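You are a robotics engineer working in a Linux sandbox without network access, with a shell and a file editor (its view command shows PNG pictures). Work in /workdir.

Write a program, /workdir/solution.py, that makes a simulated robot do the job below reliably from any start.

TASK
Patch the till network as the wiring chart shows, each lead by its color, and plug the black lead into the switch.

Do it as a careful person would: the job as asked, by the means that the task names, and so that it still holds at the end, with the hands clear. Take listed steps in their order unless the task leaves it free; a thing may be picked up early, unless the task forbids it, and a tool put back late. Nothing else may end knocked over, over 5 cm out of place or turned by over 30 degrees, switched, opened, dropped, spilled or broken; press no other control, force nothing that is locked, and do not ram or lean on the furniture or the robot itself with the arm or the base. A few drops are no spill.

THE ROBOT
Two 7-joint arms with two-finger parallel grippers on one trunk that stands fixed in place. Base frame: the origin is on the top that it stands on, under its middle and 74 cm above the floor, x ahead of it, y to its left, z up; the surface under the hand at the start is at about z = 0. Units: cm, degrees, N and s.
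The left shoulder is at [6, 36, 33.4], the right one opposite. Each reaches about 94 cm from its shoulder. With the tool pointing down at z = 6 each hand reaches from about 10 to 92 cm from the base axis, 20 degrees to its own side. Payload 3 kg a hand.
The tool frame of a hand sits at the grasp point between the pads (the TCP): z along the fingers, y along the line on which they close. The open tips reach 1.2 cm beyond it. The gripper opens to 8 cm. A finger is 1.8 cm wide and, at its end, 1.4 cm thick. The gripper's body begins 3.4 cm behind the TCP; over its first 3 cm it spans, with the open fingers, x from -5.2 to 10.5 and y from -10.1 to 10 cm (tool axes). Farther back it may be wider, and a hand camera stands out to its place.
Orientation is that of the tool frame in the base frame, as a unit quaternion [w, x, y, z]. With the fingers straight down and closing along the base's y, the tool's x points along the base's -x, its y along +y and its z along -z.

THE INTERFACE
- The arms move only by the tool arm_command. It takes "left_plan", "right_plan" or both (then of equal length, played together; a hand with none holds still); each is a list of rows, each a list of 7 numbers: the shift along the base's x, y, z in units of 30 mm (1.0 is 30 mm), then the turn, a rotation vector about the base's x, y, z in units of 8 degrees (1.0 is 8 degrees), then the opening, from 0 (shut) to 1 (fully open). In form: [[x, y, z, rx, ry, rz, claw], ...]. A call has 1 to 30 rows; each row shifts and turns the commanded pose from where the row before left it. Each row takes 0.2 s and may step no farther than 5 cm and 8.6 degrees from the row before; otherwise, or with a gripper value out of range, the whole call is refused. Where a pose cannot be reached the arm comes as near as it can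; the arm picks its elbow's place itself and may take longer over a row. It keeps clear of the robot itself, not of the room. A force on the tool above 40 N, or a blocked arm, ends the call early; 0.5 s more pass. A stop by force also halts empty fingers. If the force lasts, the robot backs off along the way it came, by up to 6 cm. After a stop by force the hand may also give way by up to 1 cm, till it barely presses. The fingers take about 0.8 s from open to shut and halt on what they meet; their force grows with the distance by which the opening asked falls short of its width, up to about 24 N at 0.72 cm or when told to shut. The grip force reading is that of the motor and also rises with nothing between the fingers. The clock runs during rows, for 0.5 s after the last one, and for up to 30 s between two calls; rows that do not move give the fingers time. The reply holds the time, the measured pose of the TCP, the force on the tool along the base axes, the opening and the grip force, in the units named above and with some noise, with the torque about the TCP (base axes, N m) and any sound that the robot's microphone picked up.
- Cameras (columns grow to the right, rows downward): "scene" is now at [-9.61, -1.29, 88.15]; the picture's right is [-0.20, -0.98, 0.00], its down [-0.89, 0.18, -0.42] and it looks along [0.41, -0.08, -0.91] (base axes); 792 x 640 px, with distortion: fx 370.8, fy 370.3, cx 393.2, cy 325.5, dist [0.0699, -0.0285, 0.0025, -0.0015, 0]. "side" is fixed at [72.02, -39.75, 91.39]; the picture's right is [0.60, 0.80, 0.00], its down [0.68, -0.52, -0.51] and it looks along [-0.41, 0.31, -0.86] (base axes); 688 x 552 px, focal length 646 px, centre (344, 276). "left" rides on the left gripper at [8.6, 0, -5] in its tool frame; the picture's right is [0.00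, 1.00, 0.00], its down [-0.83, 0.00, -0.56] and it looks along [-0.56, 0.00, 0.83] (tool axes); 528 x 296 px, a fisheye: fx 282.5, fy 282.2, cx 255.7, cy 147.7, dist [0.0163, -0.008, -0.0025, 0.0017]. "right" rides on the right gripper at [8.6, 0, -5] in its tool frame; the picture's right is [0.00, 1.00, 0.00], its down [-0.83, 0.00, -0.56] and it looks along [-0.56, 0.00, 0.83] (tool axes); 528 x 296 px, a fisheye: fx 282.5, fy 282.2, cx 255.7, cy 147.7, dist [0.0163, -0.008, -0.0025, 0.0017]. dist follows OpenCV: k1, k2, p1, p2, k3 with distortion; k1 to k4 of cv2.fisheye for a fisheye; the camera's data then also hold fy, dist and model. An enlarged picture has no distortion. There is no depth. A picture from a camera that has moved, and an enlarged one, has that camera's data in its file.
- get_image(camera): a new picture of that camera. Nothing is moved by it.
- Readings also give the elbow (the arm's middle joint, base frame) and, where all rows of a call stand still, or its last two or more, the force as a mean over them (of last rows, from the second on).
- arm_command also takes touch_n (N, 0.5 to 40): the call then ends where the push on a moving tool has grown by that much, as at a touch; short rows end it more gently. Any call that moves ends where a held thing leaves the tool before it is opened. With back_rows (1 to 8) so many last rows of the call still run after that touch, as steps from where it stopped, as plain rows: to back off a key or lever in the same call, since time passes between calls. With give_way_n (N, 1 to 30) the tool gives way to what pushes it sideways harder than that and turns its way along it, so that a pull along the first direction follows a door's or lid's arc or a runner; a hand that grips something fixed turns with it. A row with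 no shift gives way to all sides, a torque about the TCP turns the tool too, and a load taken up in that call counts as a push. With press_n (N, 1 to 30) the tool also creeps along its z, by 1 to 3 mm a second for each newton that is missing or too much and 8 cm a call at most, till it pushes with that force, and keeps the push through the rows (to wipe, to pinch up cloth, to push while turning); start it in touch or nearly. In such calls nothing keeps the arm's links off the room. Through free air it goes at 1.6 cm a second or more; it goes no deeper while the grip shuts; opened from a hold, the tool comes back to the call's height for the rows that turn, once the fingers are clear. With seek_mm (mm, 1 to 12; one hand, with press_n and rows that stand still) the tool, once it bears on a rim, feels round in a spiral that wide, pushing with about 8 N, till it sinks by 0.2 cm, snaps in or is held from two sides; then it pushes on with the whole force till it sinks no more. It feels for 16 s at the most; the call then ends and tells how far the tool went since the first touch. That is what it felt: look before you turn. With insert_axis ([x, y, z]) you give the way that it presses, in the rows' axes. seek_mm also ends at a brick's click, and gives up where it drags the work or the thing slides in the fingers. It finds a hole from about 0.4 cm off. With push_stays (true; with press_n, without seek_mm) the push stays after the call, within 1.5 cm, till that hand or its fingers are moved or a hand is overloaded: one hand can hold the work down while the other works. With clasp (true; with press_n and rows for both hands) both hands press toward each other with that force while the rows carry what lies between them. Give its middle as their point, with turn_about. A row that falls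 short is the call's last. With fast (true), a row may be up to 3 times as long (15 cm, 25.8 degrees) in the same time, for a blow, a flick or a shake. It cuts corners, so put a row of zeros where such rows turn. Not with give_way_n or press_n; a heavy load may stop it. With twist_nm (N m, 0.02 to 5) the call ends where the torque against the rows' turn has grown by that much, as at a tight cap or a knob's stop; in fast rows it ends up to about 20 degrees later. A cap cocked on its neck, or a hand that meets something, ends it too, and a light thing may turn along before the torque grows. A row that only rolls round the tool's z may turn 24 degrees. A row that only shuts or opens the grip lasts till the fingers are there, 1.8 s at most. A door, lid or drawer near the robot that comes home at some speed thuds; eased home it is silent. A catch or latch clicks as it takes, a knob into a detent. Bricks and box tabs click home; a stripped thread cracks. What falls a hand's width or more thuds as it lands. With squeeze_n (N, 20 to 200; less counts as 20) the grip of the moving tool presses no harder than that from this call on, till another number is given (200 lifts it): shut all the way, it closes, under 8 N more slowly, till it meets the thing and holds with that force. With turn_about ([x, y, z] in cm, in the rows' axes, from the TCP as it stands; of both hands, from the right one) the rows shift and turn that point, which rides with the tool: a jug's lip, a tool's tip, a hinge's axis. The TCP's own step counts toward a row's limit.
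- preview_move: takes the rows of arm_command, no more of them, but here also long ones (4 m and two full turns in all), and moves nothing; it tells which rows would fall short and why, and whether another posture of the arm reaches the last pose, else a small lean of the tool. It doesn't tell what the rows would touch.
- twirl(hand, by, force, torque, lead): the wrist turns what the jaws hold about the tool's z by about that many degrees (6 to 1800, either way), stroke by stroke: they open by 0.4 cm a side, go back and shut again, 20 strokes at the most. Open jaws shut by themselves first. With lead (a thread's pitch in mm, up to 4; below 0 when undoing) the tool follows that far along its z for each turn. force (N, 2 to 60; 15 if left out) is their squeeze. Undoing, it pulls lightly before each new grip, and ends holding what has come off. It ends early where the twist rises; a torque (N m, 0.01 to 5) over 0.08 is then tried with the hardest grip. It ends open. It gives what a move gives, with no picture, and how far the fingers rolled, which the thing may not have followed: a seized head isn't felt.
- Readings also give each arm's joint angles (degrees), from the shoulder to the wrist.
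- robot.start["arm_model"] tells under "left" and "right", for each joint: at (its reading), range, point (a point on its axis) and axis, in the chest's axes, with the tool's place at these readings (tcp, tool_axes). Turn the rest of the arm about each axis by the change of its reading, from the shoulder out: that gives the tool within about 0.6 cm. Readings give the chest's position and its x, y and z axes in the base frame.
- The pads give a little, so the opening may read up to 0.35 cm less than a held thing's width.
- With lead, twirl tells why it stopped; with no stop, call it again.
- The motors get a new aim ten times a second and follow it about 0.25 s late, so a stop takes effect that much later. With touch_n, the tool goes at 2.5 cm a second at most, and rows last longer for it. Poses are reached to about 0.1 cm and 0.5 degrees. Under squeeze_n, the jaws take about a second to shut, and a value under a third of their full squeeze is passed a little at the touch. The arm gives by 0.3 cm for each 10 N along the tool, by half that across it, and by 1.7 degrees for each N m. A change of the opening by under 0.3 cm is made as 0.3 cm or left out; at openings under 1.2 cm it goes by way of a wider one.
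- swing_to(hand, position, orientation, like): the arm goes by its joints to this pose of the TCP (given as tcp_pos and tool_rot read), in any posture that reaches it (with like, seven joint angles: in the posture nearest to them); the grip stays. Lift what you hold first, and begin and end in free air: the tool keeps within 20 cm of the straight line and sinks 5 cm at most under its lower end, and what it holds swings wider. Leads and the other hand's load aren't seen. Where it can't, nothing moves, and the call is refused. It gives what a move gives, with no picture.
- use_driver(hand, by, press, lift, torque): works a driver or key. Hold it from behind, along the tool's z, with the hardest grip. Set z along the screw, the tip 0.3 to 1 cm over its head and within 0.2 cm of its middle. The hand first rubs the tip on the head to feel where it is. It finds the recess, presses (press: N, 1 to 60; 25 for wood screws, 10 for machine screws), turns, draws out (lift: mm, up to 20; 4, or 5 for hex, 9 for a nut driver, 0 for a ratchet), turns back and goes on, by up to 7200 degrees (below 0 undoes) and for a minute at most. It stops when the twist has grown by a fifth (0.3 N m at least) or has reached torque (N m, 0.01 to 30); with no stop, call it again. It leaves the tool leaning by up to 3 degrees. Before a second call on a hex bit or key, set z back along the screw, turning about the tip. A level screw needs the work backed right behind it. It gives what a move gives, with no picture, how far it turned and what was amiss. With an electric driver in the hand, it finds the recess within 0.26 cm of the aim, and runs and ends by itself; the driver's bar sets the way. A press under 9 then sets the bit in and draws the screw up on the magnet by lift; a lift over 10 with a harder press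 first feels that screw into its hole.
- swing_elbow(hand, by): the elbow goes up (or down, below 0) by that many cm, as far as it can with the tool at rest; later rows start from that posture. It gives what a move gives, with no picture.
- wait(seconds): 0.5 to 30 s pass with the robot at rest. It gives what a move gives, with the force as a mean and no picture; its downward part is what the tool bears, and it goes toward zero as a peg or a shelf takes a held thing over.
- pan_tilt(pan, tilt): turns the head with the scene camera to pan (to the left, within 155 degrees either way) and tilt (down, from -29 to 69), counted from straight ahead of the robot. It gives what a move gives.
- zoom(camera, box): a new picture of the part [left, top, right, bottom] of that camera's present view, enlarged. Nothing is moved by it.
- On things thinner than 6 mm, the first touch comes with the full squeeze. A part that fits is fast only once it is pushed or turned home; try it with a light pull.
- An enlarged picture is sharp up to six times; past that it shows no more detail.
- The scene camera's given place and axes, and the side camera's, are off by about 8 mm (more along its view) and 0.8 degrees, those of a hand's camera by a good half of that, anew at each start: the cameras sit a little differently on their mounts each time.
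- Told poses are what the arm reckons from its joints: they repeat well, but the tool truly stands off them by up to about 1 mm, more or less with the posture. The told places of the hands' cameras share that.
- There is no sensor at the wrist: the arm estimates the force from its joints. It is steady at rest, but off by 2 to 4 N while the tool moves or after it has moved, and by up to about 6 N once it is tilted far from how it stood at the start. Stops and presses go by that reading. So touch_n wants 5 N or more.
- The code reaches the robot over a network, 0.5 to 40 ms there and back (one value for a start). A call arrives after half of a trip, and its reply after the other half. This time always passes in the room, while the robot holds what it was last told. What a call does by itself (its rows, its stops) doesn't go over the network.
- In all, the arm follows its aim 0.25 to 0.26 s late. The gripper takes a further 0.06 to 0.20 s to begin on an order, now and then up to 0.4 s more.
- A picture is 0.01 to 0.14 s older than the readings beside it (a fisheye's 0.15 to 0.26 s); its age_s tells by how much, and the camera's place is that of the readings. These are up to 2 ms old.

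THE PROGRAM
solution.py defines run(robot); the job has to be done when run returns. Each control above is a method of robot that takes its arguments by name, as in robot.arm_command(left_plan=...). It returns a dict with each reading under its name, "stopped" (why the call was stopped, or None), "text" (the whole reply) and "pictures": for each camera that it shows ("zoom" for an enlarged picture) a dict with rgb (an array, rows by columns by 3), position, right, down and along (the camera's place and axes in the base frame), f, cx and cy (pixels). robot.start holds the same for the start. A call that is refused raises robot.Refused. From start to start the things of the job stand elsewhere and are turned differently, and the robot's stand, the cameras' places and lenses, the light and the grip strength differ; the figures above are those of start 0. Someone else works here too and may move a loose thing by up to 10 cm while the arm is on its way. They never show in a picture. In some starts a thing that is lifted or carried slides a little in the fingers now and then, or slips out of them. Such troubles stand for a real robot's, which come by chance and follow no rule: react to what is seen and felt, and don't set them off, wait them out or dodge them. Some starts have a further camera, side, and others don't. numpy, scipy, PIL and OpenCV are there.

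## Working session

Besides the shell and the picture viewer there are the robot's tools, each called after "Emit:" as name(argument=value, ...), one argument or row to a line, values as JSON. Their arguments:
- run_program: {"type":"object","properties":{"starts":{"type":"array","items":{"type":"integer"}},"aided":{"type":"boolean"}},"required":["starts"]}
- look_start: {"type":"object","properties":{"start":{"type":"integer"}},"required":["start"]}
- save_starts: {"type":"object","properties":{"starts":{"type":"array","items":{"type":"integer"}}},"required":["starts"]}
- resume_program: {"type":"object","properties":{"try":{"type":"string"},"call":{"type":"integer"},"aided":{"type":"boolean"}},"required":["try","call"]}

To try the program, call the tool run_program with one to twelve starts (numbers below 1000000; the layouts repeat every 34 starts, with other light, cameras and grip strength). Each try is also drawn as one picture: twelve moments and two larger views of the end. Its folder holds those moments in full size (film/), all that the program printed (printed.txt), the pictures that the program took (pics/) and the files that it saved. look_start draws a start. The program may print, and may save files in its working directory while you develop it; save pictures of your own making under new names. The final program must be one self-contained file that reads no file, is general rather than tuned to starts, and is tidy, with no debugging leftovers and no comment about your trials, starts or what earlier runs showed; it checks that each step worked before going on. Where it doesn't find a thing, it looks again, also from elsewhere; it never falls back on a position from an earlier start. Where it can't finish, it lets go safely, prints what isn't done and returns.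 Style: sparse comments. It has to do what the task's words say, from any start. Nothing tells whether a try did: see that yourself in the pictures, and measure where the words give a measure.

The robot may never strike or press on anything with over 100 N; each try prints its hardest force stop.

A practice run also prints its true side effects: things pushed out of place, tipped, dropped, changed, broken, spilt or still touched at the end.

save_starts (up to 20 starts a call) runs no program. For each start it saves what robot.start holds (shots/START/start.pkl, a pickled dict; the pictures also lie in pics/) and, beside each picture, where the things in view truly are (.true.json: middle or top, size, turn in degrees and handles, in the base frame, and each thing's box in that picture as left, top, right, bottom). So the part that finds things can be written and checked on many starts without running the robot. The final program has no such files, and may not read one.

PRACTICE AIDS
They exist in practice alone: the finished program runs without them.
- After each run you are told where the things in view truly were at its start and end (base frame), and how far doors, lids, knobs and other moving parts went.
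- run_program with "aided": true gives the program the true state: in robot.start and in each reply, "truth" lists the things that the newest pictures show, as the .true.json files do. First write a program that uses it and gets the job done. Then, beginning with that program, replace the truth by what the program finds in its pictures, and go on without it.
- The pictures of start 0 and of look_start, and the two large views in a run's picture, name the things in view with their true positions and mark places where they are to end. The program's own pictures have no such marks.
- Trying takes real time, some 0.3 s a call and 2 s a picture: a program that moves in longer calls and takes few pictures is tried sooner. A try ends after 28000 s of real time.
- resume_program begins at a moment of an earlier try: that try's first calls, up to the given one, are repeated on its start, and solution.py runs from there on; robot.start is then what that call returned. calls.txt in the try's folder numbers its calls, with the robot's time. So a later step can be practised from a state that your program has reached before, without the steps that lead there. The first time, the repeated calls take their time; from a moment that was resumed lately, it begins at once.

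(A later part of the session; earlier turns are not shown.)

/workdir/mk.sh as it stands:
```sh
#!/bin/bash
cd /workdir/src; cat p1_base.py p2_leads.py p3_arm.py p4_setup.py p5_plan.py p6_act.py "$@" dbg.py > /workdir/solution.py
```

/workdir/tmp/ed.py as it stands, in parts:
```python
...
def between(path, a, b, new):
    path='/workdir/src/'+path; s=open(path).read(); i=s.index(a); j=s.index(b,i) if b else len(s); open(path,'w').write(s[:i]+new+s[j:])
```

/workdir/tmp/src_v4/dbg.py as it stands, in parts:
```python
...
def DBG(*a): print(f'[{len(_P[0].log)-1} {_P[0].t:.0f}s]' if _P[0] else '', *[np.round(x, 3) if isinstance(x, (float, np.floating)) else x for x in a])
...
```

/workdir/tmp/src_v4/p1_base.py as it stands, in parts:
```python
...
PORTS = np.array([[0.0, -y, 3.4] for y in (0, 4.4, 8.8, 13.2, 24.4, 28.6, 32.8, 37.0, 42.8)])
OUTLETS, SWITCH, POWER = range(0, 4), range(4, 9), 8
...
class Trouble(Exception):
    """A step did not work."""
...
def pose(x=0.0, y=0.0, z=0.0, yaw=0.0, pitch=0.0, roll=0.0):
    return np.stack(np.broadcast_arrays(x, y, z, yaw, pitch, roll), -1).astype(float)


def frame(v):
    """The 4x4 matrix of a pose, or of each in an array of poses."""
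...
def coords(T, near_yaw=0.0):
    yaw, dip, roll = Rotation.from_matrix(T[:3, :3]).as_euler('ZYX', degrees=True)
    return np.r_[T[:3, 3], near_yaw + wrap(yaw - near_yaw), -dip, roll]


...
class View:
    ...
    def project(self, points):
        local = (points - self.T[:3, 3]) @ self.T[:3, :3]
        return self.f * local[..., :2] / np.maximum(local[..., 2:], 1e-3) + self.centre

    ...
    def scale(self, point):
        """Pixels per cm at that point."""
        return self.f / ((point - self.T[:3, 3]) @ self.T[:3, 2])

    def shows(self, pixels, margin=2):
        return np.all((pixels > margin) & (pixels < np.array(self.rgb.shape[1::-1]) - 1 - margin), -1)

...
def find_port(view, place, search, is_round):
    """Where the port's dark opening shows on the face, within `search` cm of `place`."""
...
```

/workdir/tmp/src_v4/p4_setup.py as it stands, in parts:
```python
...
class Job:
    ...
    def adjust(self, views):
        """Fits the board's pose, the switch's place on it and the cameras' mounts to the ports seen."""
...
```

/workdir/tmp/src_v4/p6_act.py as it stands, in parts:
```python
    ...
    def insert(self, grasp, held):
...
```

```bash
cd /workdir && cat src/x2.py src/x3.py src/x4.py src/st.py; cat tmp/sum.sh tmp/ed.py tmp/state.py tmp/show.py tmp/calls.py; ls tmp; ls
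```

```text
def run(robot):
    import re
    job = Job(robot); L, R = job.arms
    job.park(); DBG('parked')
    def why(arm, path):
        rows = np.array(arm.rows(path, 4.5)); rows = [r.tolist() for r in rows][:30]
        t = robot.preview_move(**{arm.name + '_plan': rows})['text']
        if 'fall short' not in t: return '.'
        if not hasattr(why, 'seen'): why.seen = set()
        k = re.sub(r'[\d.]+', '', t)
        if k not in why.seen: why.seen.add(k); print('      ', t[:400])
        return 'A' if 'other arm' in t else 'T' if ('trunk' in t or 'head' in t or 'body' in t) else 'x'
    def scan(arm, xs, ys, yaw, pitch=0, roll=0):
        print(arm.name, 'yaw', yaw, 'pitch', pitch, 'roll', roll, 'ys', ys)
        for x in xs:
            print(f'  x={x:3d} ', ' '.join(why(arm, [pose(x, y, 12, yaw, pitch, roll), pose(x, y, 1.5, yaw, pitch, roll)]) for y in ys))
    R.travel(pose(30, 18, 0, 90)); DBG('swung', R.reading('joint angles')); R.go(pose(30, 18, 16, 90))
    xs, ys = [32, 29, 26, 23, 20, 17, 14], [38, 34, 30, 26, 22, 18, 14]
    scan(R, xs, ys, 90)
    scan(R, xs[2:], ys[:-1], 90, 0, 15)
    scan(R, xs[2:], ys[:-1], 90, 15, 0)
    L.swing(90, 40, 38, 90); DBG('left at 90')
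    scan(R, xs, ys, 90)
    L.swing(42, 40, 38, 42)
    R.travel(pose(25, 0, 0, 90)); R.go(pose(25, 0, 16, 90))
    scan(R, [21, 18, 15, 12, 9], [12, 8, 4, 0, -4], 90)
    scan(R, [21, 18, 15, 12, 9], [12, 8, 4, 0, -4], 135)
    R.park(); DBG('parked')
    L.travel(pose(25, -5, 0, -45)); L.go(pose(25, -5, 16, -45))
    scan(L, [21, 18, 15, 12, 9, 6], [0, -4, -8, -12, -16], -45)
    L.park(); DBG('parked')


def run(robot):
    job = Job(robot)
    left, right = job.arms
    for arm in job.arms:
        arm.move(np.r_[arm.aim[:2], max(arm.aim[2], PARK_Z), arm.aim[3:]])
    job.park()
    def pv(arm, path):
        rows = np.array(arm.rows(path, 4.5)); merged = []
        for group in np.array_split(rows, min(len(rows), 30)):
            turn = Rotation.identity()
            for row in group: turn = Rotation.from_rotvec(8.0 * row[3:6], degrees=True) * turn
            merged.append(np.r_[group[:, :3].sum(0), turn.as_rotvec(degrees=True) / 8.0, group[-1, 6]].tolist())
        return robot.preview_move(**{f'{arm.name}_plan': merged})['text']
    def limit(mover, centre, direction, yaw, low, show=False):
        lo, hi, why = 8.0, 34.0, ''
        for _ in range(5):
            r = (lo + hi) / 2
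            xy = centre + r * heading(direction)
            e = centre + 33 * heading(direction if mover is left else -35)
            t = pv(mover, [pose(*e, 33, yaw), pose(*e, low, yaw), pose(*xy, low, yaw), pose(*xy, 1.3, yaw)])
            if 'fall short' in t: lo = r; why = t[t.find('(row') + 8:][:34]
            else: hi = r
        return f'{hi:.1f} {why}'
    c = left.shoulder[:2]
    for direction in (20, 0, -30, -60):
        left.swing(direction, 36, 33, direction)
        for yaw in (90, 0, -90, -180):
            if not -205 < yaw - direction < 115: continue
            left.swing(direction, 36, 33, yaw); left.move(opening=3.0)
            print('own', direction, yaw, [limit(left, c, direction, yaw, low) for low in (13, 7)])
    left.park()
    right.swing(10, 48, 35, 10)
    for az in (42, 90):
        left.swing(az, 42, 38, az)
        for yaw in (0, 90, 180, 270):
            right.swing(62, 58, 33, yaw); right.move(opening=3.0)
            for low in (13, 7):
                print('other', az, yaw, low, [limit(right, c, d, yaw, low) for d in (15, 0, -25, -50)])
    left.swing(42, 40, 38, 42)
    right.swing(62, 58, 33, 62)
    right.park()


def run(robot):
    job = restored(robot)
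    def state():
        job.park()
        ends = job.survey(job.scene_zoom(block([-34, 8], [20, -66], [0])), ['green'], [])
        DBG('state', [(p.pose[[0, 1, 3]].round(0), len(p.cable)) for p, _ in ends], [t[1].round(2)[[0, 1, 2, 3]] for t in TRUTH(job, 'green')])
        return min(ends, key=lambda e: e[0].pose[1])
    for n, height, roll in ((24, 22, 50), (24, 22, 50), (24, 22, 65), (24, 22, 65), (16, 22, 50), (16, 22, 50), (34, 22, 50), (34, 22, 50)):
        try:
            plug, port = state()
            n = min(n, len(plug.cable) - 4)
            arm = job.arms[0]
            hand = job.stand(np.array([[*plug.cable[n], 0.3]]), np.array([bearing(plug.cable[n - 2] - plug.cable[n + 2])]), 0, 0, 2.0, 0.06)[0]
            arm.travel(backed(hand, 6), 2.0)
            view = arm.look(CLOSE)
            bench = Bench(view.above_fingers(), (hand[0] - 11, hand[0] + 11), (hand[1] - 11, hand[1] + 11), 0.1, set())
            hand[:2] = bench.centred('green', plug.cable)[n]
            arm.go(backed(hand, 2), opening=2.0, rest=2)
            arm.move(hand + np.r_[(arm.aim - arm.at)[:3], 0, 0, 0], step=0.5, touch_n=12)
            arm.move(opening=0.0)
            DBG('width', arm.reading('gripper_width'), n, height, roll, hand)
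            y = -50 + n / 2 + 4
            for sign in (-1, 1):
                down = pose(-21, y, 0, -90, 0, sign * roll)
                down[2] = 1.7 - apply(frame(down), HAND_POINTS)[:, 2].min()
                top = pose(-21 + 4 * sign, y, height, -90)
                path = [hand + pose(z=3), top, top + pose(roll=sign * roll), down]
                if arm.can(path): break
            else:
                DBG('cannot'); job.let_go(arm); continue
            DBG('turn', sign, down, arm.move(*path, step=2.5, rest=1, touch_n=15))
            arm.move(opening=3.5)
            arm.move(down * [1, 1, 1, 1, 1, 0], step=1.5)
        except Trouble as t:
            print(t)
    state()


def restored(robot):
    robot.start.setdefault('chest position', [-0.01, 0.0, 33.39])
    for k, v in {'left_tcp_pos': [35.65, 62.79, 37.98], 'left_tool_rot': [-0.002, -0.36, 0.933, -0.003], 'left_contact_force': [1.9, -0.7, -0.3], 'left_torque': [-0.08, 0.22, 0.01], 'left_gripper_width': 2.37, 'left_grasp_force': 0.0, 'left_joint angles': [-40.8, -27.9, -1.1, 139.5, -0.4, 68.6, 0.5], 'left_elbow': [0.21, 31.2, 65.19], 'right_tcp_pos': [35.73, -62.75, 38.0], 'right_tool_rot': [-0.001, 0.359, 0.934, 0.0], 'right_contact_force': [0.3, 0.4, -0.5], 'right_torque': [-0.08, -0.1, 0.18], 'right_gripper_width': 2.6, 'right_grasp_force': 0.0, 'right_joint angles': [-40.8, -27.9, -1.0, 139.5, -0.5, 68.5, 0.5], 'right_elbow': [0.2, -31.21, 65.2]}.items(): robot.start.setdefault(k, v)
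    job = Job(robot)
    job.board, job.ports, job.scene_fix = np.array([34.49076, 32.01472, 0.0095, -0.14069, 0.0, 0.0]), np.array([[0.0, 0.0, 3.4], [0.0, -4.4, 3.4], [0.0, -8.8, 3.4], [0.0, -13.2, 3.4], [0.00788, -24.40901, 3.3994], [0.00788, -28.60901, 3.3994], [0.00788, -32.80901, 3.3994], [0.00788, -37.00901, 3.3994], [0.00788, -42.80901, 3.3994]]), np.array([[0.99985, -0.01739, 0.00026, -33.90584], [0.01739, 0.99983, 0.00596, -31.55925], [-0.00036, -0.00595, 0.99998, -0.61489], [0.0, 0.0, 0.0, 1.0]])
    job.arms[0].mount, job.arms[1].mount = np.array([0.18504, -0.44382, 0.66005, -0.17949, 0.20974, 0.24151]), np.array([0.17973, 0.33885, -0.51761, -0.06471, 0.18408, 0.10454])
    job.wiring, job.plugged, job.home = {'yellow': [0, 6], 'green': [1, 4], 'red': [2, 7], 'black': [8]}, {0, 2, 6, 7}, {0, 2, 6, 7}
    job.scene = View.of(robot.get_image(camera='scene')['pictures']['scene'])
    return job


def run(robot):
    job = restored(robot)
    job.work()
    job.park()
#!/bin/bash
# condensed log
grep -vE '^\[[0-9]+ [0-9]+s\] +(option|fit|plan|down|held|in port|push|adjust|scene fix|plugged)|it sank and|did not arrive' runs/$1/printed.txt | sed -E 's/np\.float64|np\.|array//g; s/ +/ /g; s/; looking again//; s/stopped in row//; s/\(the readings.*//; s/\] \[[-0-9. ]*\] err.*/]/' | cut -c1-${2:-150}
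def sub(path, a, b):
    path='/workdir/src/'+path; s=open(path).read(); assert s.count(a)>=1, (path,a); open(path,'w').write(s.replace(a,b))
def between(path, a, b, new):
    path='/workdir/src/'+path; s=open(path).read(); i=s.index(a); j=s.index(b,i) if b else len(s); open(path,'w').write(s[:i]+new+s[j:])
"""state.py RUN CALL : writes src/st.py with the job's state at that call, for resume_program"""
import sys, importlib.util, io, contextlib; sys.path.insert(0,'tmp')
from replay import *
run,call=sys.argv[1],int(sys.argv[2])
sp=importlib.util.spec_from_file_location('S',f'runs/{run}/solution.py'); S=importlib.util.module_from_spec(sp); sys.modules['S']=S; sp.loader.exec_module(S)
J=[]; I=S.Job.__init__
def init(s,r): J.append(s); I(s,r)
S.Job.__init__=init
r=Fake('runs/'+run,call)
try:
    with contextlib.redirect_stdout(io.StringIO()): S.run(r)
except End: pass
j=J[0]; L=lambda a:np.round(a,5).tolist()
open('src/st.py','w').write(f'''

def restored(robot):
    robot.start.setdefault('chest position', {L(r.start['chest position'])})
    for k, v in {({k:v for k,v in j.reply.items() if k.startswith(('left_','right_'))})}.items(): robot.start.setdefault(k, v)
    job = Job(robot)
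    job.board, job.ports, job.scene_fix = np.array({L(j.board)}), np.array({L(j.ports)}), np.array({L(j.scene_fix)})
    job.arms[0].mount, job.arms[1].mount = np.array({L(j.arms[0].mount)}), np.array({L(j.arms[1].mount)})
    job.wiring, job.plugged, job.home = {j.wiring}, {j.plugged or 'set()'}, {j.home or 'set()'}
    job.scene = View.of(robot.get_image(camera='scene')['pictures']['scene'])
    return job


def run(robot):
    job = restored(robot)
    job.work()
    job.park()
''')
print(j.plugged,j.home,r.i)
import sys,pickle; sys.path.insert(0,'tmp'); sys.path.insert(0,'.')
from util import *
import solution as S
"""show.py RUN cols item... ; item = [RUN/]call[:colour]; the last zoom at or before the call"""
run=sys.argv[1]; cols=int(sys.argv[2]); ims=[]; Ls={}
for a in sys.argv[3:]:
    if '/' in a: run,a=a.split('/')
    if run not in Ls: Ls={run:pickle.load(open(f'runs/{run}/log.pkl','rb'))}
    L=Ls[run]; i,_,c=a.partition(':'); i=int(i)
    while L[i][0]!='zoom': i-=1
    im=list(L[i][2]['pictures'].values())[0]['rgb'].copy()
    if L[i][1]['camera']=='scene' and im.shape[0]>500: im=im[:int(im.shape[0]*.9)].copy()
    if c:
        m=(S.tint(im,c)>0).astype(np.uint8); cv2.drawContours(im,cv2.findContours(m,cv2.RETR_LIST,cv2.CHAIN_APPROX_NONE)[0],-1,(255,0,255),1)
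    cv2.putText(im,f'{run.split("start")[1]}/{i}',(5,25),0,0.9,(255,255,255),2); ims.append(im)
save('tmp/a.png',*ims,cols=cols,w=1560//cols)
import sys,pickle,numpy as np
L=pickle.load(open(f'runs/{sys.argv[1]}/log.pkl','rb'))
for rng in sys.argv[2:]:
    a,_,b=rng.partition('-')
    for i in range(int(a),int(b or a)+1):
        n,k,r=L[i]
        if isinstance(r,str): print(i,n,'REFUSED',r); continue
        if n=='preview_move': print(i,n,len(list(k.values())[0]),r['text'].replace('\n',' | ')[:520]); continue
        if n=='zoom': print(i,n,k['camera']); continue
        h=k.get('hand') or ('left' if 'left_plan' in k else 'right')
        print(i,n,h,{x:y for x,y in k.items() if 'plan' not in x and x not in('hand','position','orientation','like','insert_axis')},r.get(h+'_tcp_pos'),r.get(h+'_contact_force'),np.round(r.get(h+'_joint angles',[])).astype(int).tolist(),str(r.get('stopped'))[:150])
    print()
a.png
b.png
ba.py
ba0.pkl
bench_017_start10.pkl
bench_017_start18.pkl
bench_017_start24.pkl
bench_017_start27.pkl
bench_017_start29.pkl
bench_017_start3.pkl
bench_017_start4.pkl
bench_017_start9.pkl
black.png
c.png
calls.py
drags.py
e.py
ed.py
geo.py
grab.py
grab2.py
held_016_start0.pkl
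held_016_start1.pkl
held_016_start11.pkl
held_016_start27.pkl
held_017_start10.pkl
held_017_start17.pkl
held_017_start18.pkl
held_017_start2.pkl
held_017_start24.pkl
held_017_start27.pkl
held_017_start29.pkl
held_017_start3.pkl
held_017_start4.pkl
held_017_start8.pkl
lens.py
lib0.py
lib1.py
m0.png
m1.png
m2.png
m3.png
m4.png
m5.png
mont.py
mont2.py
o0.png
o1.png
o2.png
patch.png
pl.py
rect.py
replay.py
rolls.py
rp.py
rr.py
show.py
src_v1
src_v2
src_v3
src_v4
state.py
sum.sh
t_fit.py
t_held.py
t_held2.py
t_route.py
t_shape.py
t_shape2.py
t_survey.py
tile.py
tri.py
util.py
build.sh
mk.sh
pics
runs
shots
solution.py
src
start0
tmp
```

```bash
cd /workdir && ./mk.sh && cat tmp/util.py tmp/grab2.py tmp/t_held.py tmp/replay.py tmp/rr.py; ls runs; ls shots | head -50
```

```text
import json, cv2, numpy as np
def pic(S,f):
    j=json.load(open(f[:-4]+'.json')); j['rgb']=np.ascontiguousarray(cv2.imread(f)[...,::-1]); return S.View.of(j)
def save(f,*ims,cols=4,w=480):
    out=[]
    for im in ims:
        if im.ndim==2: im=np.repeat(im[...,None],3,2)
        im=np.ascontiguousarray(np.clip(im,0,255).astype(np.uint8)); out.append(cv2.resize(im,(w,int(im.shape[0]*w/im.shape[1])),interpolation=cv2.INTER_AREA))
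    rows=[]
    for i in range(0,len(out),cols):
        g=out[i:i+cols]; r=np.zeros((max(x.shape[0] for x in g),w*cols,3),np.uint8)
        for j,x in enumerate(g): r[:x.shape[0],j*w:(j+1)*w]=x
        rows.append(r)
    cv2.imwrite(f,np.vstack(rows)[...,::-1])
"""collects bench-fit inputs and truth from runs"""
import sys, importlib.util, io, contextlib; sys.path.insert(0,'tmp')
from replay import *
for run in sys.argv[1:]:
    sp=importlib.util.spec_from_file_location('S',f'runs/{run}/solution.py'); S=importlib.util.module_from_spec(sp); sys.modules['S']=S; sp.loader.exec_module(S)
    r=Fake('runs/'+run); out=[]; F=S.fit_plug; J=[]; I=S.Job.__init__
    def init(s,r): J.append(s); I(s,r)
    S.Job.__init__=init
    def fit(v,colour,prior,spread,*a):
        res=F(v,colour,prior,spread,*a)
        if not a:
            t=S.TRUTH(J[0],colour); tr=min((p for _,p in t),key=lambda p:np.linalg.norm(p[:2]-prior[:2])) if t else None
            out.append(dict(run=run,call=r.i,rgb=v.rgb,f=v.f,centre=v.centre,T=v.T,colour=colour,prior=prior.copy(),truth=tr,got=res[0].copy(),match=res[1]))
        return res
    S.fit_plug=fit
    try:
        with contextlib.redirect_stdout(io.StringIO()): S.run(r)
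    except End: pass
    except Exception as e: print(e)
    pickle.dump(out,open(f'tmp/bench_{run}.pkl','wb')); print(run,len(out))
import sys,pickle,glob; sys.path.insert(0,'.')
from solution import *
import solution as S
for g in (0,0.1):
  S.GLARE=g; print('GLARE',g)
  for f in sorted(glob.glob('tmp/held_*.pkl')):
    last=None
    for d in pickle.load(open(f,'rb')):
        guess=d['guess'].copy()
        if last is not None and d['call']-last[0]<12: guess=last[1]
        v=View(d['rgb'],d['f'],d['centre'],d['T']); h,m=fit_held(v,d['colour'],guess); last=(d['call'],h)
        p=frame(d['at'])@frame(h); t=np.r_[d['truth'],0]; e=coords(inv(frame(t))@p@frame(pose(1.3)))-pose(1.3)
        print(d['run'],d['call'],d['colour'].ljust(6),h,round(m,2),'tip err',e[:5])
import pickle, sys, runpy, numpy as np
class Refused(Exception): pass
class End(BaseException): pass
class Fake:
    replay=True; Refused=Refused
    def __init__(s,run,upto=None):
        s.log=pickle.load(open(f'{run}/log.pkl','rb')); s.start=s.log[0][2]; s.i=0; s.upto=upto or len(s.log)-1
    def __getattr__(s,n):
        def f(**k):
            s.i+=1
            if s.i>s.upto: raise End()
            m,kk,r=s.log[s.i]
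            if m!=n: print('DIVERGED at',s.i,m,n); raise End()
            if isinstance(r,str): raise Refused(r)
            return r
        return f
import sys; sys.path.insert(0,'tmp'); sys.path.insert(0,'.')
from replay import *
import solution as S
r=Fake('runs/'+sys.argv[1],int(sys.argv[2]) if len(sys.argv)>2 else None)
try: S.run(r)
except End: pass
003_start0
004_start0
005_start0
006_start0
007_start0
008_start11
008_start27
008_start7
008_start8
009_start11
009_start27
009_start7
009_start8
010_start1
011_start0
012_start0
013_start0
014_start0
015_start0
016_start0
016_start1
016_start11
016_start27
017_start10
017_start17
017_start18
017_start2
017_start24
017_start27
017_start29
017_start3
017_start4
017_start7
017_start8
017_start9
018_start4
019_start4
020_start4
021_start4
022_start4
023_start4
0
1
10
11
12
13
14
15
16
17
18
19
2
20
21
22
23
24
25
26
27
28
29
3
30
31
32
33
4
5
6
7
8
9
```

View /workdir/start0/pics/000_scene.png

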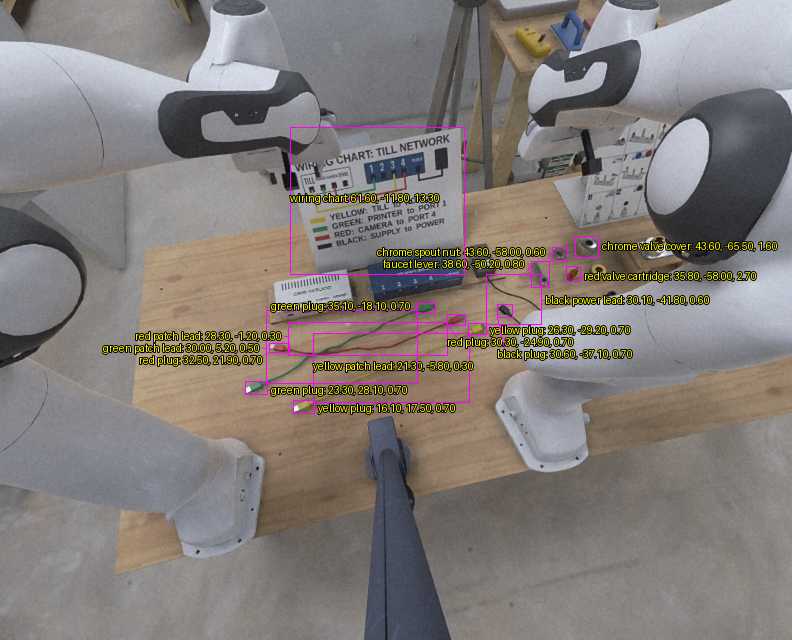

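```bash
cd /workdir && head -20 runs/017_start7/printed.txt | cut -c1-260; for r in runs/017_start*; do echo $r; grep -E 'adjust|scene fix' $r/printed.txt | cut -c1-220; done; python tmp/calls.py 017_start7 1-45 | cut -c1-150
```

```text
[26 26s] adjust 12 12 0.001 [25.79  1.77  0.   44.65  0.    0.  ] [ 0.   -0.02  0.  ] [ 0.12  0.03  0.49 -0.34  0.22  0.    0.    0.   -0.    0.   -0.   -0.  ] 0.018
[41 50s] adjust 24 24 0.001 [25.99  1.56  0.   44.91  0.    0.  ] [0.01 0.25 0.01] [ 0.06  0.14  0.57 -0.53  0.1   0.   -0.14 -0.16  0.86 -0.02 -0.34  0.53] 0.04
[45 57s]    option 13.4 yellow 0 [-14.23  -6.87  82.73] plug right [-14.38  -8.46   1.58  82.73   0.     5.  ] 3.0 True
[45 57s]    option 17.8 yellow 6 [-19.74 -55.5  -93.67] plug right [-19.64 -53.9    1.33 -93.67   0.     0.  ] 3.0 True
[45 57s]    option 25.2 green 1 [-19.01   3.28  90.  ] plug right [-19.01   1.77   1.47  90.   -10.     0.  ] 3.0 True
[45 57s]    option 30.7 green 4 [-16.88 -45.7  -80.63] plug right [-17.14 -44.12   1.85 -80.63   0.     0.  ] 3.0 True
[45 57s]    option 1.6 red 2 [-8.25  7.2  96.54] plug right [-8.07  5.61  1.33 96.54  0.    0.  ] 3.0 True
[45 57s]    option 11.5 red 7 [ -2.75 -41.24 -82.92] drag right [ -3.01 -40.     2.62   0.     5.     0.  ] 0.0 False
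[45 57s] DO red 2 plug right [-8.07  5.61  1.33 96.54  0.    0.  ] True
[50 67s]    fit [-8.39 12.89  0.7  95.    0.    0.  ] [-8.38 12.2   0.82 96.77 -2.39  1.35] 0.745 err [ 0.02 -0.14  0.12  0.68 -2.39]
[51 67s]    plan plug [-8.17 10.48  1.7  96.77 14.    0.  ] 3.0 1.591
[53 70s]    fit [-8.51 13.27  0.7  95.74  0.    0.  ] [-8.4  12.27  0.7  96.25 -0.81  0.22] 1.0 err [-0.01 -0.07  0.01  0.16 -0.81]
[54 70s]    plan plug [-8.21 10.54  1.54 96.25 14.    0.  ] 3.0 1.591
[56 72s]    down [-0.03 -0.03  0.03  0.14 -0.15 -0.25] [-0.07  1.77  2.3 ]
[57 73s]    width 1.44
[59 75s]    held [  1.52  -0.    -1.26  -0.97 -14.52  -0.33] 0.969 1.44 [-8.36 11.75  5.6  95.39 -0.67 -0.34] err [ 0.03 -0.03  0.01 -0.71 -0.67]
[63 85s]    held [  1.52   0.07  -1.25  -0.17 -13.38   0.73] 0.927 1.44 [-4.69 -8.78  3.42  0.88  1.24  0.82] err [-0.04  0.03  0.02 -1.22  0.24]
   # 66 stopped in row 8 (right hand): it sank and bears again, or is held from two sides ['heard: snap']
[66 92s]    push {'press_n': 27, 'seek_mm': 3} ['the right tool went since the first touch: [0.61, 0.64, 0.03]'] [-1.78 -8.81  4.34  0.25 12.25 -0.75] [-2.76  0.91  0.7 ]
[66 92s]    depth 1.291 pitch 0 True [ 1.79  0.05  0.07 -0.09 -1.12  0.05] [-2.76  0.91  0.7 ] err [-0.04  0.07  0.04 -0.18  0.88]
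runs/017_start10
[25 28s] adjust 16 16 0.001 [39.47 26.92  0.01  0.09  0.    0.  ] [ 0.    0.02 -0.  ] [ 0.04  0.02  0.99  0.03 -0.27 -0.13 -0.   -0.    0.    0.    0.    0.  ] 0.015
[39 48s] adjust 32 32 0.002 [39.44 27.02  0.01  0.02  0.    0.  ] [0.   0.02 0.  ] [ 0.17 -0.02  0.95  0.09 -0.16 -0.13  0.13  0.01 -0.35  0.26 -0.34  0.03] 0.057
[43 58s] scene fix 8 [-1.37  0.24  1.89  0.42 -0.13  0.27] 0.711
runs/017_start17
[25 28s] adjust 17 17 0.001 [39.39 17.15  0.    0.05  0.    0.  ] [0.   0.02 0.  ] [ 0.    0.   -0.   -0.    0.   -0.    0.06  0.41  0.82  0.15 -0.5   0.02] 0.008
[40 50s] adjust 33 33 0.002 [39.52 17.1   0.01 -0.04  0.    0.  ] [-0.01  0.02  0.01] [ 0.04  0.19 -0.19  0.42 -0.19 -0.29  0.03  0.48  0.86  0.22 -0.48  0.01] 0.058
[44 60s] scene fix 8 [-1.12  0.69  1.47  0.42 -0.09 -0.23] 0.402
runs/017_start18
[25 28s] adjust 16 16 0.002 [39.28 37.23 -0.    0.08  0.    0.  ] [0.   0.03 0.  ] [ 0.19  0.33 -0.66 -0.52 -0.01  0.54 -0.   -0.    0.   -0.    0.    0.  ] 0.011
[39 50s] adjust 32 32 0.003 [39.41 37.21 -0.01 -0.07  0.    0.  ] [ 0.01  0.02 -0.  ] [ 0.19  0.37 -0.61 -0.41  0.04  0.53 -0.47  0.74 -0.61  0.09 -0.21  0.03] 0.064
[43 59s] scene fix 8 [ 0.6   0.08 -0.95  0.02 -0.03 -0.61] 0.217
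runs/017_start2
[25 28s] adjust 17 17 0.002 [39.41 17.14 -0.   -0.04  0.    0.  ] [-0.01 -0.01  0.01] [-0.    0.    0.    0.    0.    0.    0.21 -0.1  -0.35  0.91 -0.21 -0.13] 0.043
[40 50s] adjust 33 33 0.002 [39.37 17.09 -0.    0.    0.    0.  ] [-0.01  0.01  0.01] [ 0.16 -0.3   0.28  0.07 -0.43 -0.04  0.16 -0.12 -0.36  0.88 -0.27 -0.13] 0.04
[44 60s] scene fix 8 [-0.83  0.66  1.07  0.23 -0.05  0.1 ] 0.399
runs/017_start24
[25 27s] adjust 16 16 0.001 [39.39 26.96 -0.   -0.04  0.    0.  ] [ 0.   -0.03 -0.  ] [ 0.16  0.41 -0.43 -0.11  0.22  0.15  0.    0.    0.    0.    0.    0.  ] 0.017
[39 49s] adjust 32 32 0.002 [39.49 27.13 -0.01 -0.06  0.    0.  ] [ 0.01 -0.04 -0.01] [ 0.36  0.47 -0.37 -0.09  0.34  0.15  0.31 -0.13 -0.66 -0.36 -0.01  0.24] 0.068
[43 58s] scene fix 8 [-0.88  0.11  1.25  0.3  -0.06  0.38] 0.348
runs/017_start27
[26 27s] adjust 16 16 0.001 [34.82 37.13 -0.01 -0.33  0.    0.  ] [ 0.  0. -0.] [ 0.03  0.11 -1.11  0.04 -0.04 -0.17  0.   -0.   -0.    0.    0.    0.  ] 0.016
[41 49s] adjust 32 32 0.001 [34.59 37.08 -0.01 -0.04  0.    0.  ] [-0.01  0.04 -0.01] [-0.05  0.06 -1.15 -0.18 -0.22 -0.17  0.27  0.26  0.52  0.53  0.24 -0.25] 0.06
[45 57s] scene fix 8 [-0.41  0.01  0.36  0.64 -0.01  0.09] 0.414
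runs/017_start29
[26 28s] adjust 16 16 0.001 [39.54 22.2   0.01 -0.01  0.    0.  ] [-0.  0. -0.] [ 0.   -0.    0.    0.    0.    0.   -0.1   0.05  1.28 -0.14  0.38  0.28] 0.02
[41 51s] adjust 32 32 0.001 [39.51 22.24  0.02 -0.01  0.    0.  ] [ 0.   -0.   -0.01] [ 0.07 -0.41  1.03 -0.43 -0.32  0.43 -0.07  0.04  1.26 -0.14  0.4   0.28] 0.026
[45 59s] scene fix 7 [-0.18  0.03 -0.15  1.39 -0.01 -0.39] 0.22
runs/017_start3
[25 27s] adjust 16 16 0.001 [39.28 27.14 -0.01  0.11  0.    0.  ] [-0.    0.02 -0.  ] [-0.06  0.67 -1.08  0.18  0.16 -0.02  0.    0.    0.    0.   -0.   -0.  ] 0.026
[39 48s] adjust 33 33 0.002 [39.45 27.16 -0.02  0.05  0.    0.  ] [-0.    0.01 -0.  ] [-0.03  0.77 -0.98  0.22  0.2  -0.02  0.28 -0.15  0.05 -0.38  0.19  0.  ] 0.073
[43 58s] scene fix 8 [-0.16 -0.02 -0.12  0.77  0.    0.29] 0.341
runs/017_start4
[25 28s] adjust 16 16 0.002 [34.52 31.92  0.01 -0.17  0.    0.  ] [ 0.01 -0.    0.  ] [ 0.09 -0.43  0.67 -0.16  0.16  0.24  0.    0.    0.   -0.    0.    0.  ] 0.013
[39 50s] adjust 32 32 0.002 [34.49 32.01  0.01 -0.14  0.    0.  ] [ 0.01 -0.01 -0.  ] [ 0.19 -0.44  0.66 -0.18  0.21  0.24  0.18  0.34 -0.52 -0.06  0.18  0.1 ] 0.04
[43 59s] scene fix 8 [ 0.41  0.04 -0.69 -0.06 -0.01 -0.34] 0.402
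runs/017_start7
[26 26s] adjust 12 12 0.001 [25.79  1.77  0.   44.65  0.    0.  ] [ 0.   -0.02  0.  ] [ 0.12  0.03  0.49 -0.34  0.22  0.    0.    0.   -0.    0.   -0.   -0.  ] 0.018
[41 50s] adjust 24 24 0.001 [25.99  1.56  0.   44.91  0.    0.  ] [0.01 0.25 0.01] [ 0.06  0.14  0.57 -0.53  0.1   0.   -0.14 -0.16  0.86 -0.02 -0.34  0.53] 0.04
runs/017_start8
[26 28s] adjust 14 14 0.001 [39.36 57.17 -0.01  0.16  0.    0.  ] [ 0.  0. -0.] [-0.   -0.   -0.    0.    0.   -0.    0.01  0.75 -0.74  0.02 -0.14  0.18] 0.021
[40 48s] adjust 30 30 0.002 [39.33 57.13 -0.01  0.08  0.    0.  ] [-0.    0.04 -0.  ] [ 0.45  0.11  0.27 -0.29 -0.39  0.53  0.01  0.69 -0.79  0.07 -0.1   0.18] 0.032
[43 55s] scene fix 8 [ 0.49  0.17 -0.57 -0.48 -0.01 -0.29] 0.675
runs/017_start9
[25 27s] adjust 16 16 0.002 [34.52 27.09  0.    0.12  0.    0.  ] [0.   0.01 0.  ] [ 0.16 -0.3   0.03 -0.39 -0.2   0.13  0.   -0.    0.   -0.    0.    0.  ] 0.019
[40 50s] adjust 32 32 0.002 [34.49 27.09  0.01  0.05  0.    0.  ] [ 0.    0.01 -0.  ] [ 0.18 -0.35 -0.01 -0.33 -0.16  0.13 -0.2   0.03  0.75 -0.36  0.04  0.23] 0.035
[44 59s] scene fix 8 [ 0.17 -0.06 -0.44  0.78 -0.    0.08] 0.301
1 arm_command left {} [55.58, -6.28, 37.97] [0.8, -1.2, -0.4] [38, 17, 3, 89, -1, 74, 41] None
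2 arm_command right {} [36.28, -47.41, 38.02] [-0.4, 0.8, -2.4] [-21, -43, 0, 150, 0, 73, -21] None
3 swing_to left {} [58.55, 36.78, 38.03] [0.5, -2.3, 0.0] [1, -6, -2, 118, 0, 68, 20] None
4 swing_to left {} [35.72, 62.8, 38.01] [1.7, -0.9, 0.5] [-41, -28, -1, 140, -1, 68, 1] None
5 swing_to right {} [35.72, -62.76, 37.98] [0.0, 1.7, -0.9] [-41, -28, -1, 140, 0, 68, 1] None
6 pan_tilt right {'pan': 0, 'tilt': 62} [35.72, -62.77, 37.98] [0.2, 1.7, -1.0] [-41, -28, -1, 140, 0, 68, 0] None
7 get_image right {'camera': 'scene'} None None [] None
8 zoom scene
9 zoom scene
10 swing_to left {} [59.41, 32.16, 35.48] [1.1, -0.7, -0.8] [2, -3, 2, 119, 0, 64, 47] None
11 swing_to left {} [48.71, -15.91, 33.03] [1.2, -0.2, 1.4] [50, 22, 1, 88, 0, 69, 96] None
12 preview_move 2 every row is in reach
13 arm_command left {} [48.73, -15.96, 30.06] [0.6, -0.1, 1.1] [50, 23, 1, 91, 0, 66, 96] None
14 zoom left
15 arm_command left {} [48.75, -15.96, 32.96] [0.0, -0.7, -0.2] [50, 22, 1, 88, 0, 69, 96] None
16 swing_to left {} [43.59, -22.28, 33.05] [2.1, -0.9, -0.4] [57, 27, 0, 82, 0, 72, 102] None
17 preview_move 6 every row is in reach
18 arm_command left {} [43.55, -22.34, 12.98] [-0.5, -0.2, -1.0] [61, 40, -2, 90, -8, 52, 108] None
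19 arm_command left {} [43.55, -22.34, 12.98] [-0.6, -0.2, -0.9] [61, 40, -2, 90, -8, 52, 108] None
20 zoom left
21 arm_command left {} [41.08, -21.22, 10.97] [0.2, -2.1, -0.5] [59, 37, 1, 99, -12, 43, 93] None
22 zoom left
23 arm_command left {} [44.56, -24.79, 11.01] [-0.8, -0.2, -1.0] [74, 50, -20, 78, 10, 58, 119] None
24 zoom left
25 arm_command left {} [44.15, -21.68, 8.01] [1.2, -0.9, 0.1] [70, 45, -15, 91, 8, 46, 98] None
26 zoom left
27 arm_command left {} [44.15, -21.74, 33.06] [-0.8, -1.6, 0.2] [67, 27, -14, 82, 7, 72, 97] None
28 swing_to left {} [60.13, 29.17, 35.49] [-0.5, -0.8, 0.2] [14, -1, -7, 117, 0, 65, 50] None
29 swing_to left {} [35.67, 62.78, 38.0] [0.1, -2.0, -0.1] [-41, -28, -1, 140, -1, 68, 0] None
30 swing_to right {} [44.34, -31.74, 35.51] [-2.1, -0.4, -0.5] [6, -30, 0, 145, 0, 65, 5] None
31 swing_to right {} [27.55, -5.73, 33.02] [0.6, -1.0, -0.4] [53, -31, 1, 150, 1, 62, 9] None
32 preview_move 11 every row is in reach
33 arm_command right {} [27.51, -5.72, 13.0] [-0.7, 1.4, 1.3] [49, -6, 5, 166, -4, 12, 13] None
34 arm_command right {} [27.51, -5.71, 13.01] [-0.8, 1.3, 1.3] [49, -6, 5, 166, -4, 12, 13] None
35 zoom right
36 arm_command right {} [23.35, -2.88, 10.96] [-0.3, 0.5, 0.6] [42, -1, 19, 162, -24, 15, 79] None
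37 zoom right
38 arm_command right {} [30.31, -9.99, 10.99] [-1.8, 1.9, 1.2] [54, -3, -3, 167, 26, 11, -60] None
39 zoom right
40 arm_command right {} [44.5, -22.94, 13.01] [-0.2, 1.1, -0.6] [31, 0, -12, 155, 0, 25, -26] None
41 zoom right
42 arm_command right {} [44.46, -22.83, 33.02] [-0.7, 0.9, -0.6] [32, -25, -12, 144, -6, 61, -21] None
43 swing_to right {} [35.74, -62.83, 37.99] [-0.2, 2.3, -1.7] [-41, -28, -1, 139, 0, 69, 0] None
44 zoom scene
45 zoom scene
```

```bash
cd /workdir && python - <<'E'
import sys; sys.path.insert(0,'tmp')
from ed import *
between('p4_setup.py','    def adjust(self, views):',None,'''    def adjust(self, views):
        """Takes the best fit to the ports. They repeat along the board, so it is begun at several places."""
        fits = []
        for shift in (0, 2.15, -2.15, 4.3, -4.3):
            fits.append(self.fit_ports(views, coords(frame(self.board) @ frame(pose(0, shift)))))
            if fits[-1][0] > 0.92:
                break
        share, board, ports, mounts = max(fits, key=lambda fit: fit[0])
        if share < 0.82:
            raise Trouble('the views of the ports do not agree')
        self.board, self.ports = board, ports
        for arm in self.arms:
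            arm.mount = mounts[arm]

    def fit_ports(self, views, start):
        """Gives the share of ports that match, the board's pose, the ports and the cameras' mounts."""
        def unpack(x):
            ports = PORTS.copy()
            ports[SWITCH] += x[4:7]
            mounts = {arm: x[7 + 6 * n:13 + 6 * n] for n, arm in enumerate(self.arms)}
            return start + pose(*x[:4]), ports, mounts, x[19:].reshape(-1, 3)

        def placed(x):
            board, ports, mounts, slips = unpack(x)
            to_board = inv(frame(board))
            return ports, [view.placed(frame(pose(*slip)) @ to_board @ view.T @ frame(mounts[arm]))
                           for (arm, view), slip in zip(views, slips)]

        def misfit(x):
            ports, cameras = placed(x)
            return np.reshape([(cameras[n].project(ports[k]) - pixel) / cameras[n].scale(ports[k])
                               for n, k, pixel in seen], (-1, 2))

        def cost(x):
            error = misfit(x).ravel() / 0.012
            return np.r_[error / (1 + (error / 3) ** 2) ** 0.25, x / spread]

        spread = np.r_[2, 2, 0.05, 3, 0.04, 0.3, 0.03, [0.6] * 12, [0.05] * 3 * len(views)]
        x = np.r_[np.zeros(7), self.arms[0].mount, self.arms[1].mount, np.zeros(3 * len(views))]
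        for search in (1.6, 1.1, 0.2):
            ports, cameras = placed(x)
            sought = [(n, k, find_port(camera, ports[k], search, k == POWER)) for n, camera in enumerate(cameras)
                      for k in np.flatnonzero(camera.shows(camera.project(ports), 0.8 * camera.scale(ports)[:, None]))]
            seen = [(n, k, cameras[n].project(spot)) for n, k, spot in sought if spot is not None]
            x = least_squares(cost, x, x_scale=spread).x
        good = np.sum(norm(misfit(x), axis=1) < 0.06)
        DBG('adjust', len(sought), good, unpack(x)[0][[0, 1, 3]], x[7:10], x[13:16])
        return good / max(len(sought), 3 * len(views)), *unpack(x)[:3]
''')
E
./mk.sh; for s in 7:26 8:41 29:41 2:40 17:40 18:39; do python tmp/rr.py 017_start${s%:*} ${s#*:} 2>&1 | tail -7; done
```

```text
[26 26s] adjust 15 12 [25.79  1.77 44.65] [0.12 0.03 0.49] [ 0.  0. -0.]
[26 26s] adjust 17 17 [22.85  4.69 44.72] [0.11 0.03 0.49] [ 0.  0. -0.]
real 1 cpu 1 calls 27
[26 28s] adjust 16 14 [39.36 57.17  0.16] [-0. -0. -0.] [ 0.01  0.75 -0.74]
[26 28s] adjust 17 7 [34.   59.27 -0.22] [-0.  0.  0.] [ 0.08 -3.58 -4.73]
[26 28s] adjust 12 1 [38.57 53.57 -0.23] [ 0.  0. -0.] [ 0.12 -0.01  0.04]
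[26 28s] adjust 17 11 [39.32 61.39  0.2 ] [ 0. -0.  0.] [ 0.02  0.72 -0.74]
[26 28s] adjust 13 11 [39.37 52.97  0.16] [0. 0. 0.] [ 0.    0.73 -0.74]
[40 48s] adjust 32 30 [39.33 57.13  0.08] [0.45 0.11 0.27] [ 0.01  0.69 -0.79]
real 4 cpu 4 calls 42
[26 28s] adjust 17 16 [39.54 22.2  -0.01] [ 0. -0.  0.] [-0.1   0.05  1.28]
[41 51s] adjust 33 32 [39.51 22.24 -0.01] [ 0.07 -0.41  1.03] [-0.07  0.04  1.26]
real 2 cpu 2 calls 42
[25 28s] adjust 18 17 [39.41 17.14 -0.04] [-0.  0.  0.] [ 0.21 -0.1  -0.35]
[40 50s] adjust 34 33 [39.37 17.09  0.  ] [ 0.16 -0.3   0.28] [ 0.16 -0.12 -0.36]
real 2 cpu 2 calls 41
[25 28s] adjust 18 17 [39.39 17.15  0.05] [ 0.  0. -0.] [0.06 0.41 0.82]
[40 50s] adjust 35 33 [39.52 17.1  -0.04] [ 0.04  0.19 -0.19] [0.03 0.48 0.86]
real 3 cpu 3 calls 41
[25 28s] adjust 17 12 [39.29 32.83  0.06] [ 0.19  0.32 -0.66] [-0. -0. -0.]
[39 50s] adjust 35 32 [39.41 37.21 -0.07] [ 0.19  0.37 -0.61] [-0.47  0.74 -0.61]
[39 50s] adjust 35 27 [41.31 37.91 -3.33] [ 1.03  0.3  -0.48] [ 0.32  0.68 -0.53]
[39 50s] adjust 33 20 [41.31 33.92 -3.8 ] [ 1.09  0.32 -0.57] [ 0.34  0.66 -0.49]
[39 50s] adjust 33 24 [39.41 41.62 -0.05] [ 0.2   0.36 -0.6 ] [-0.44  0.72 -0.63]
[39 50s] adjust 32 24 [39.4  32.82 -0.05] [ 0.17  0.36 -0.62] [-0.43  0.74 -0.59]
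real 20 cpu 32 calls 40
```

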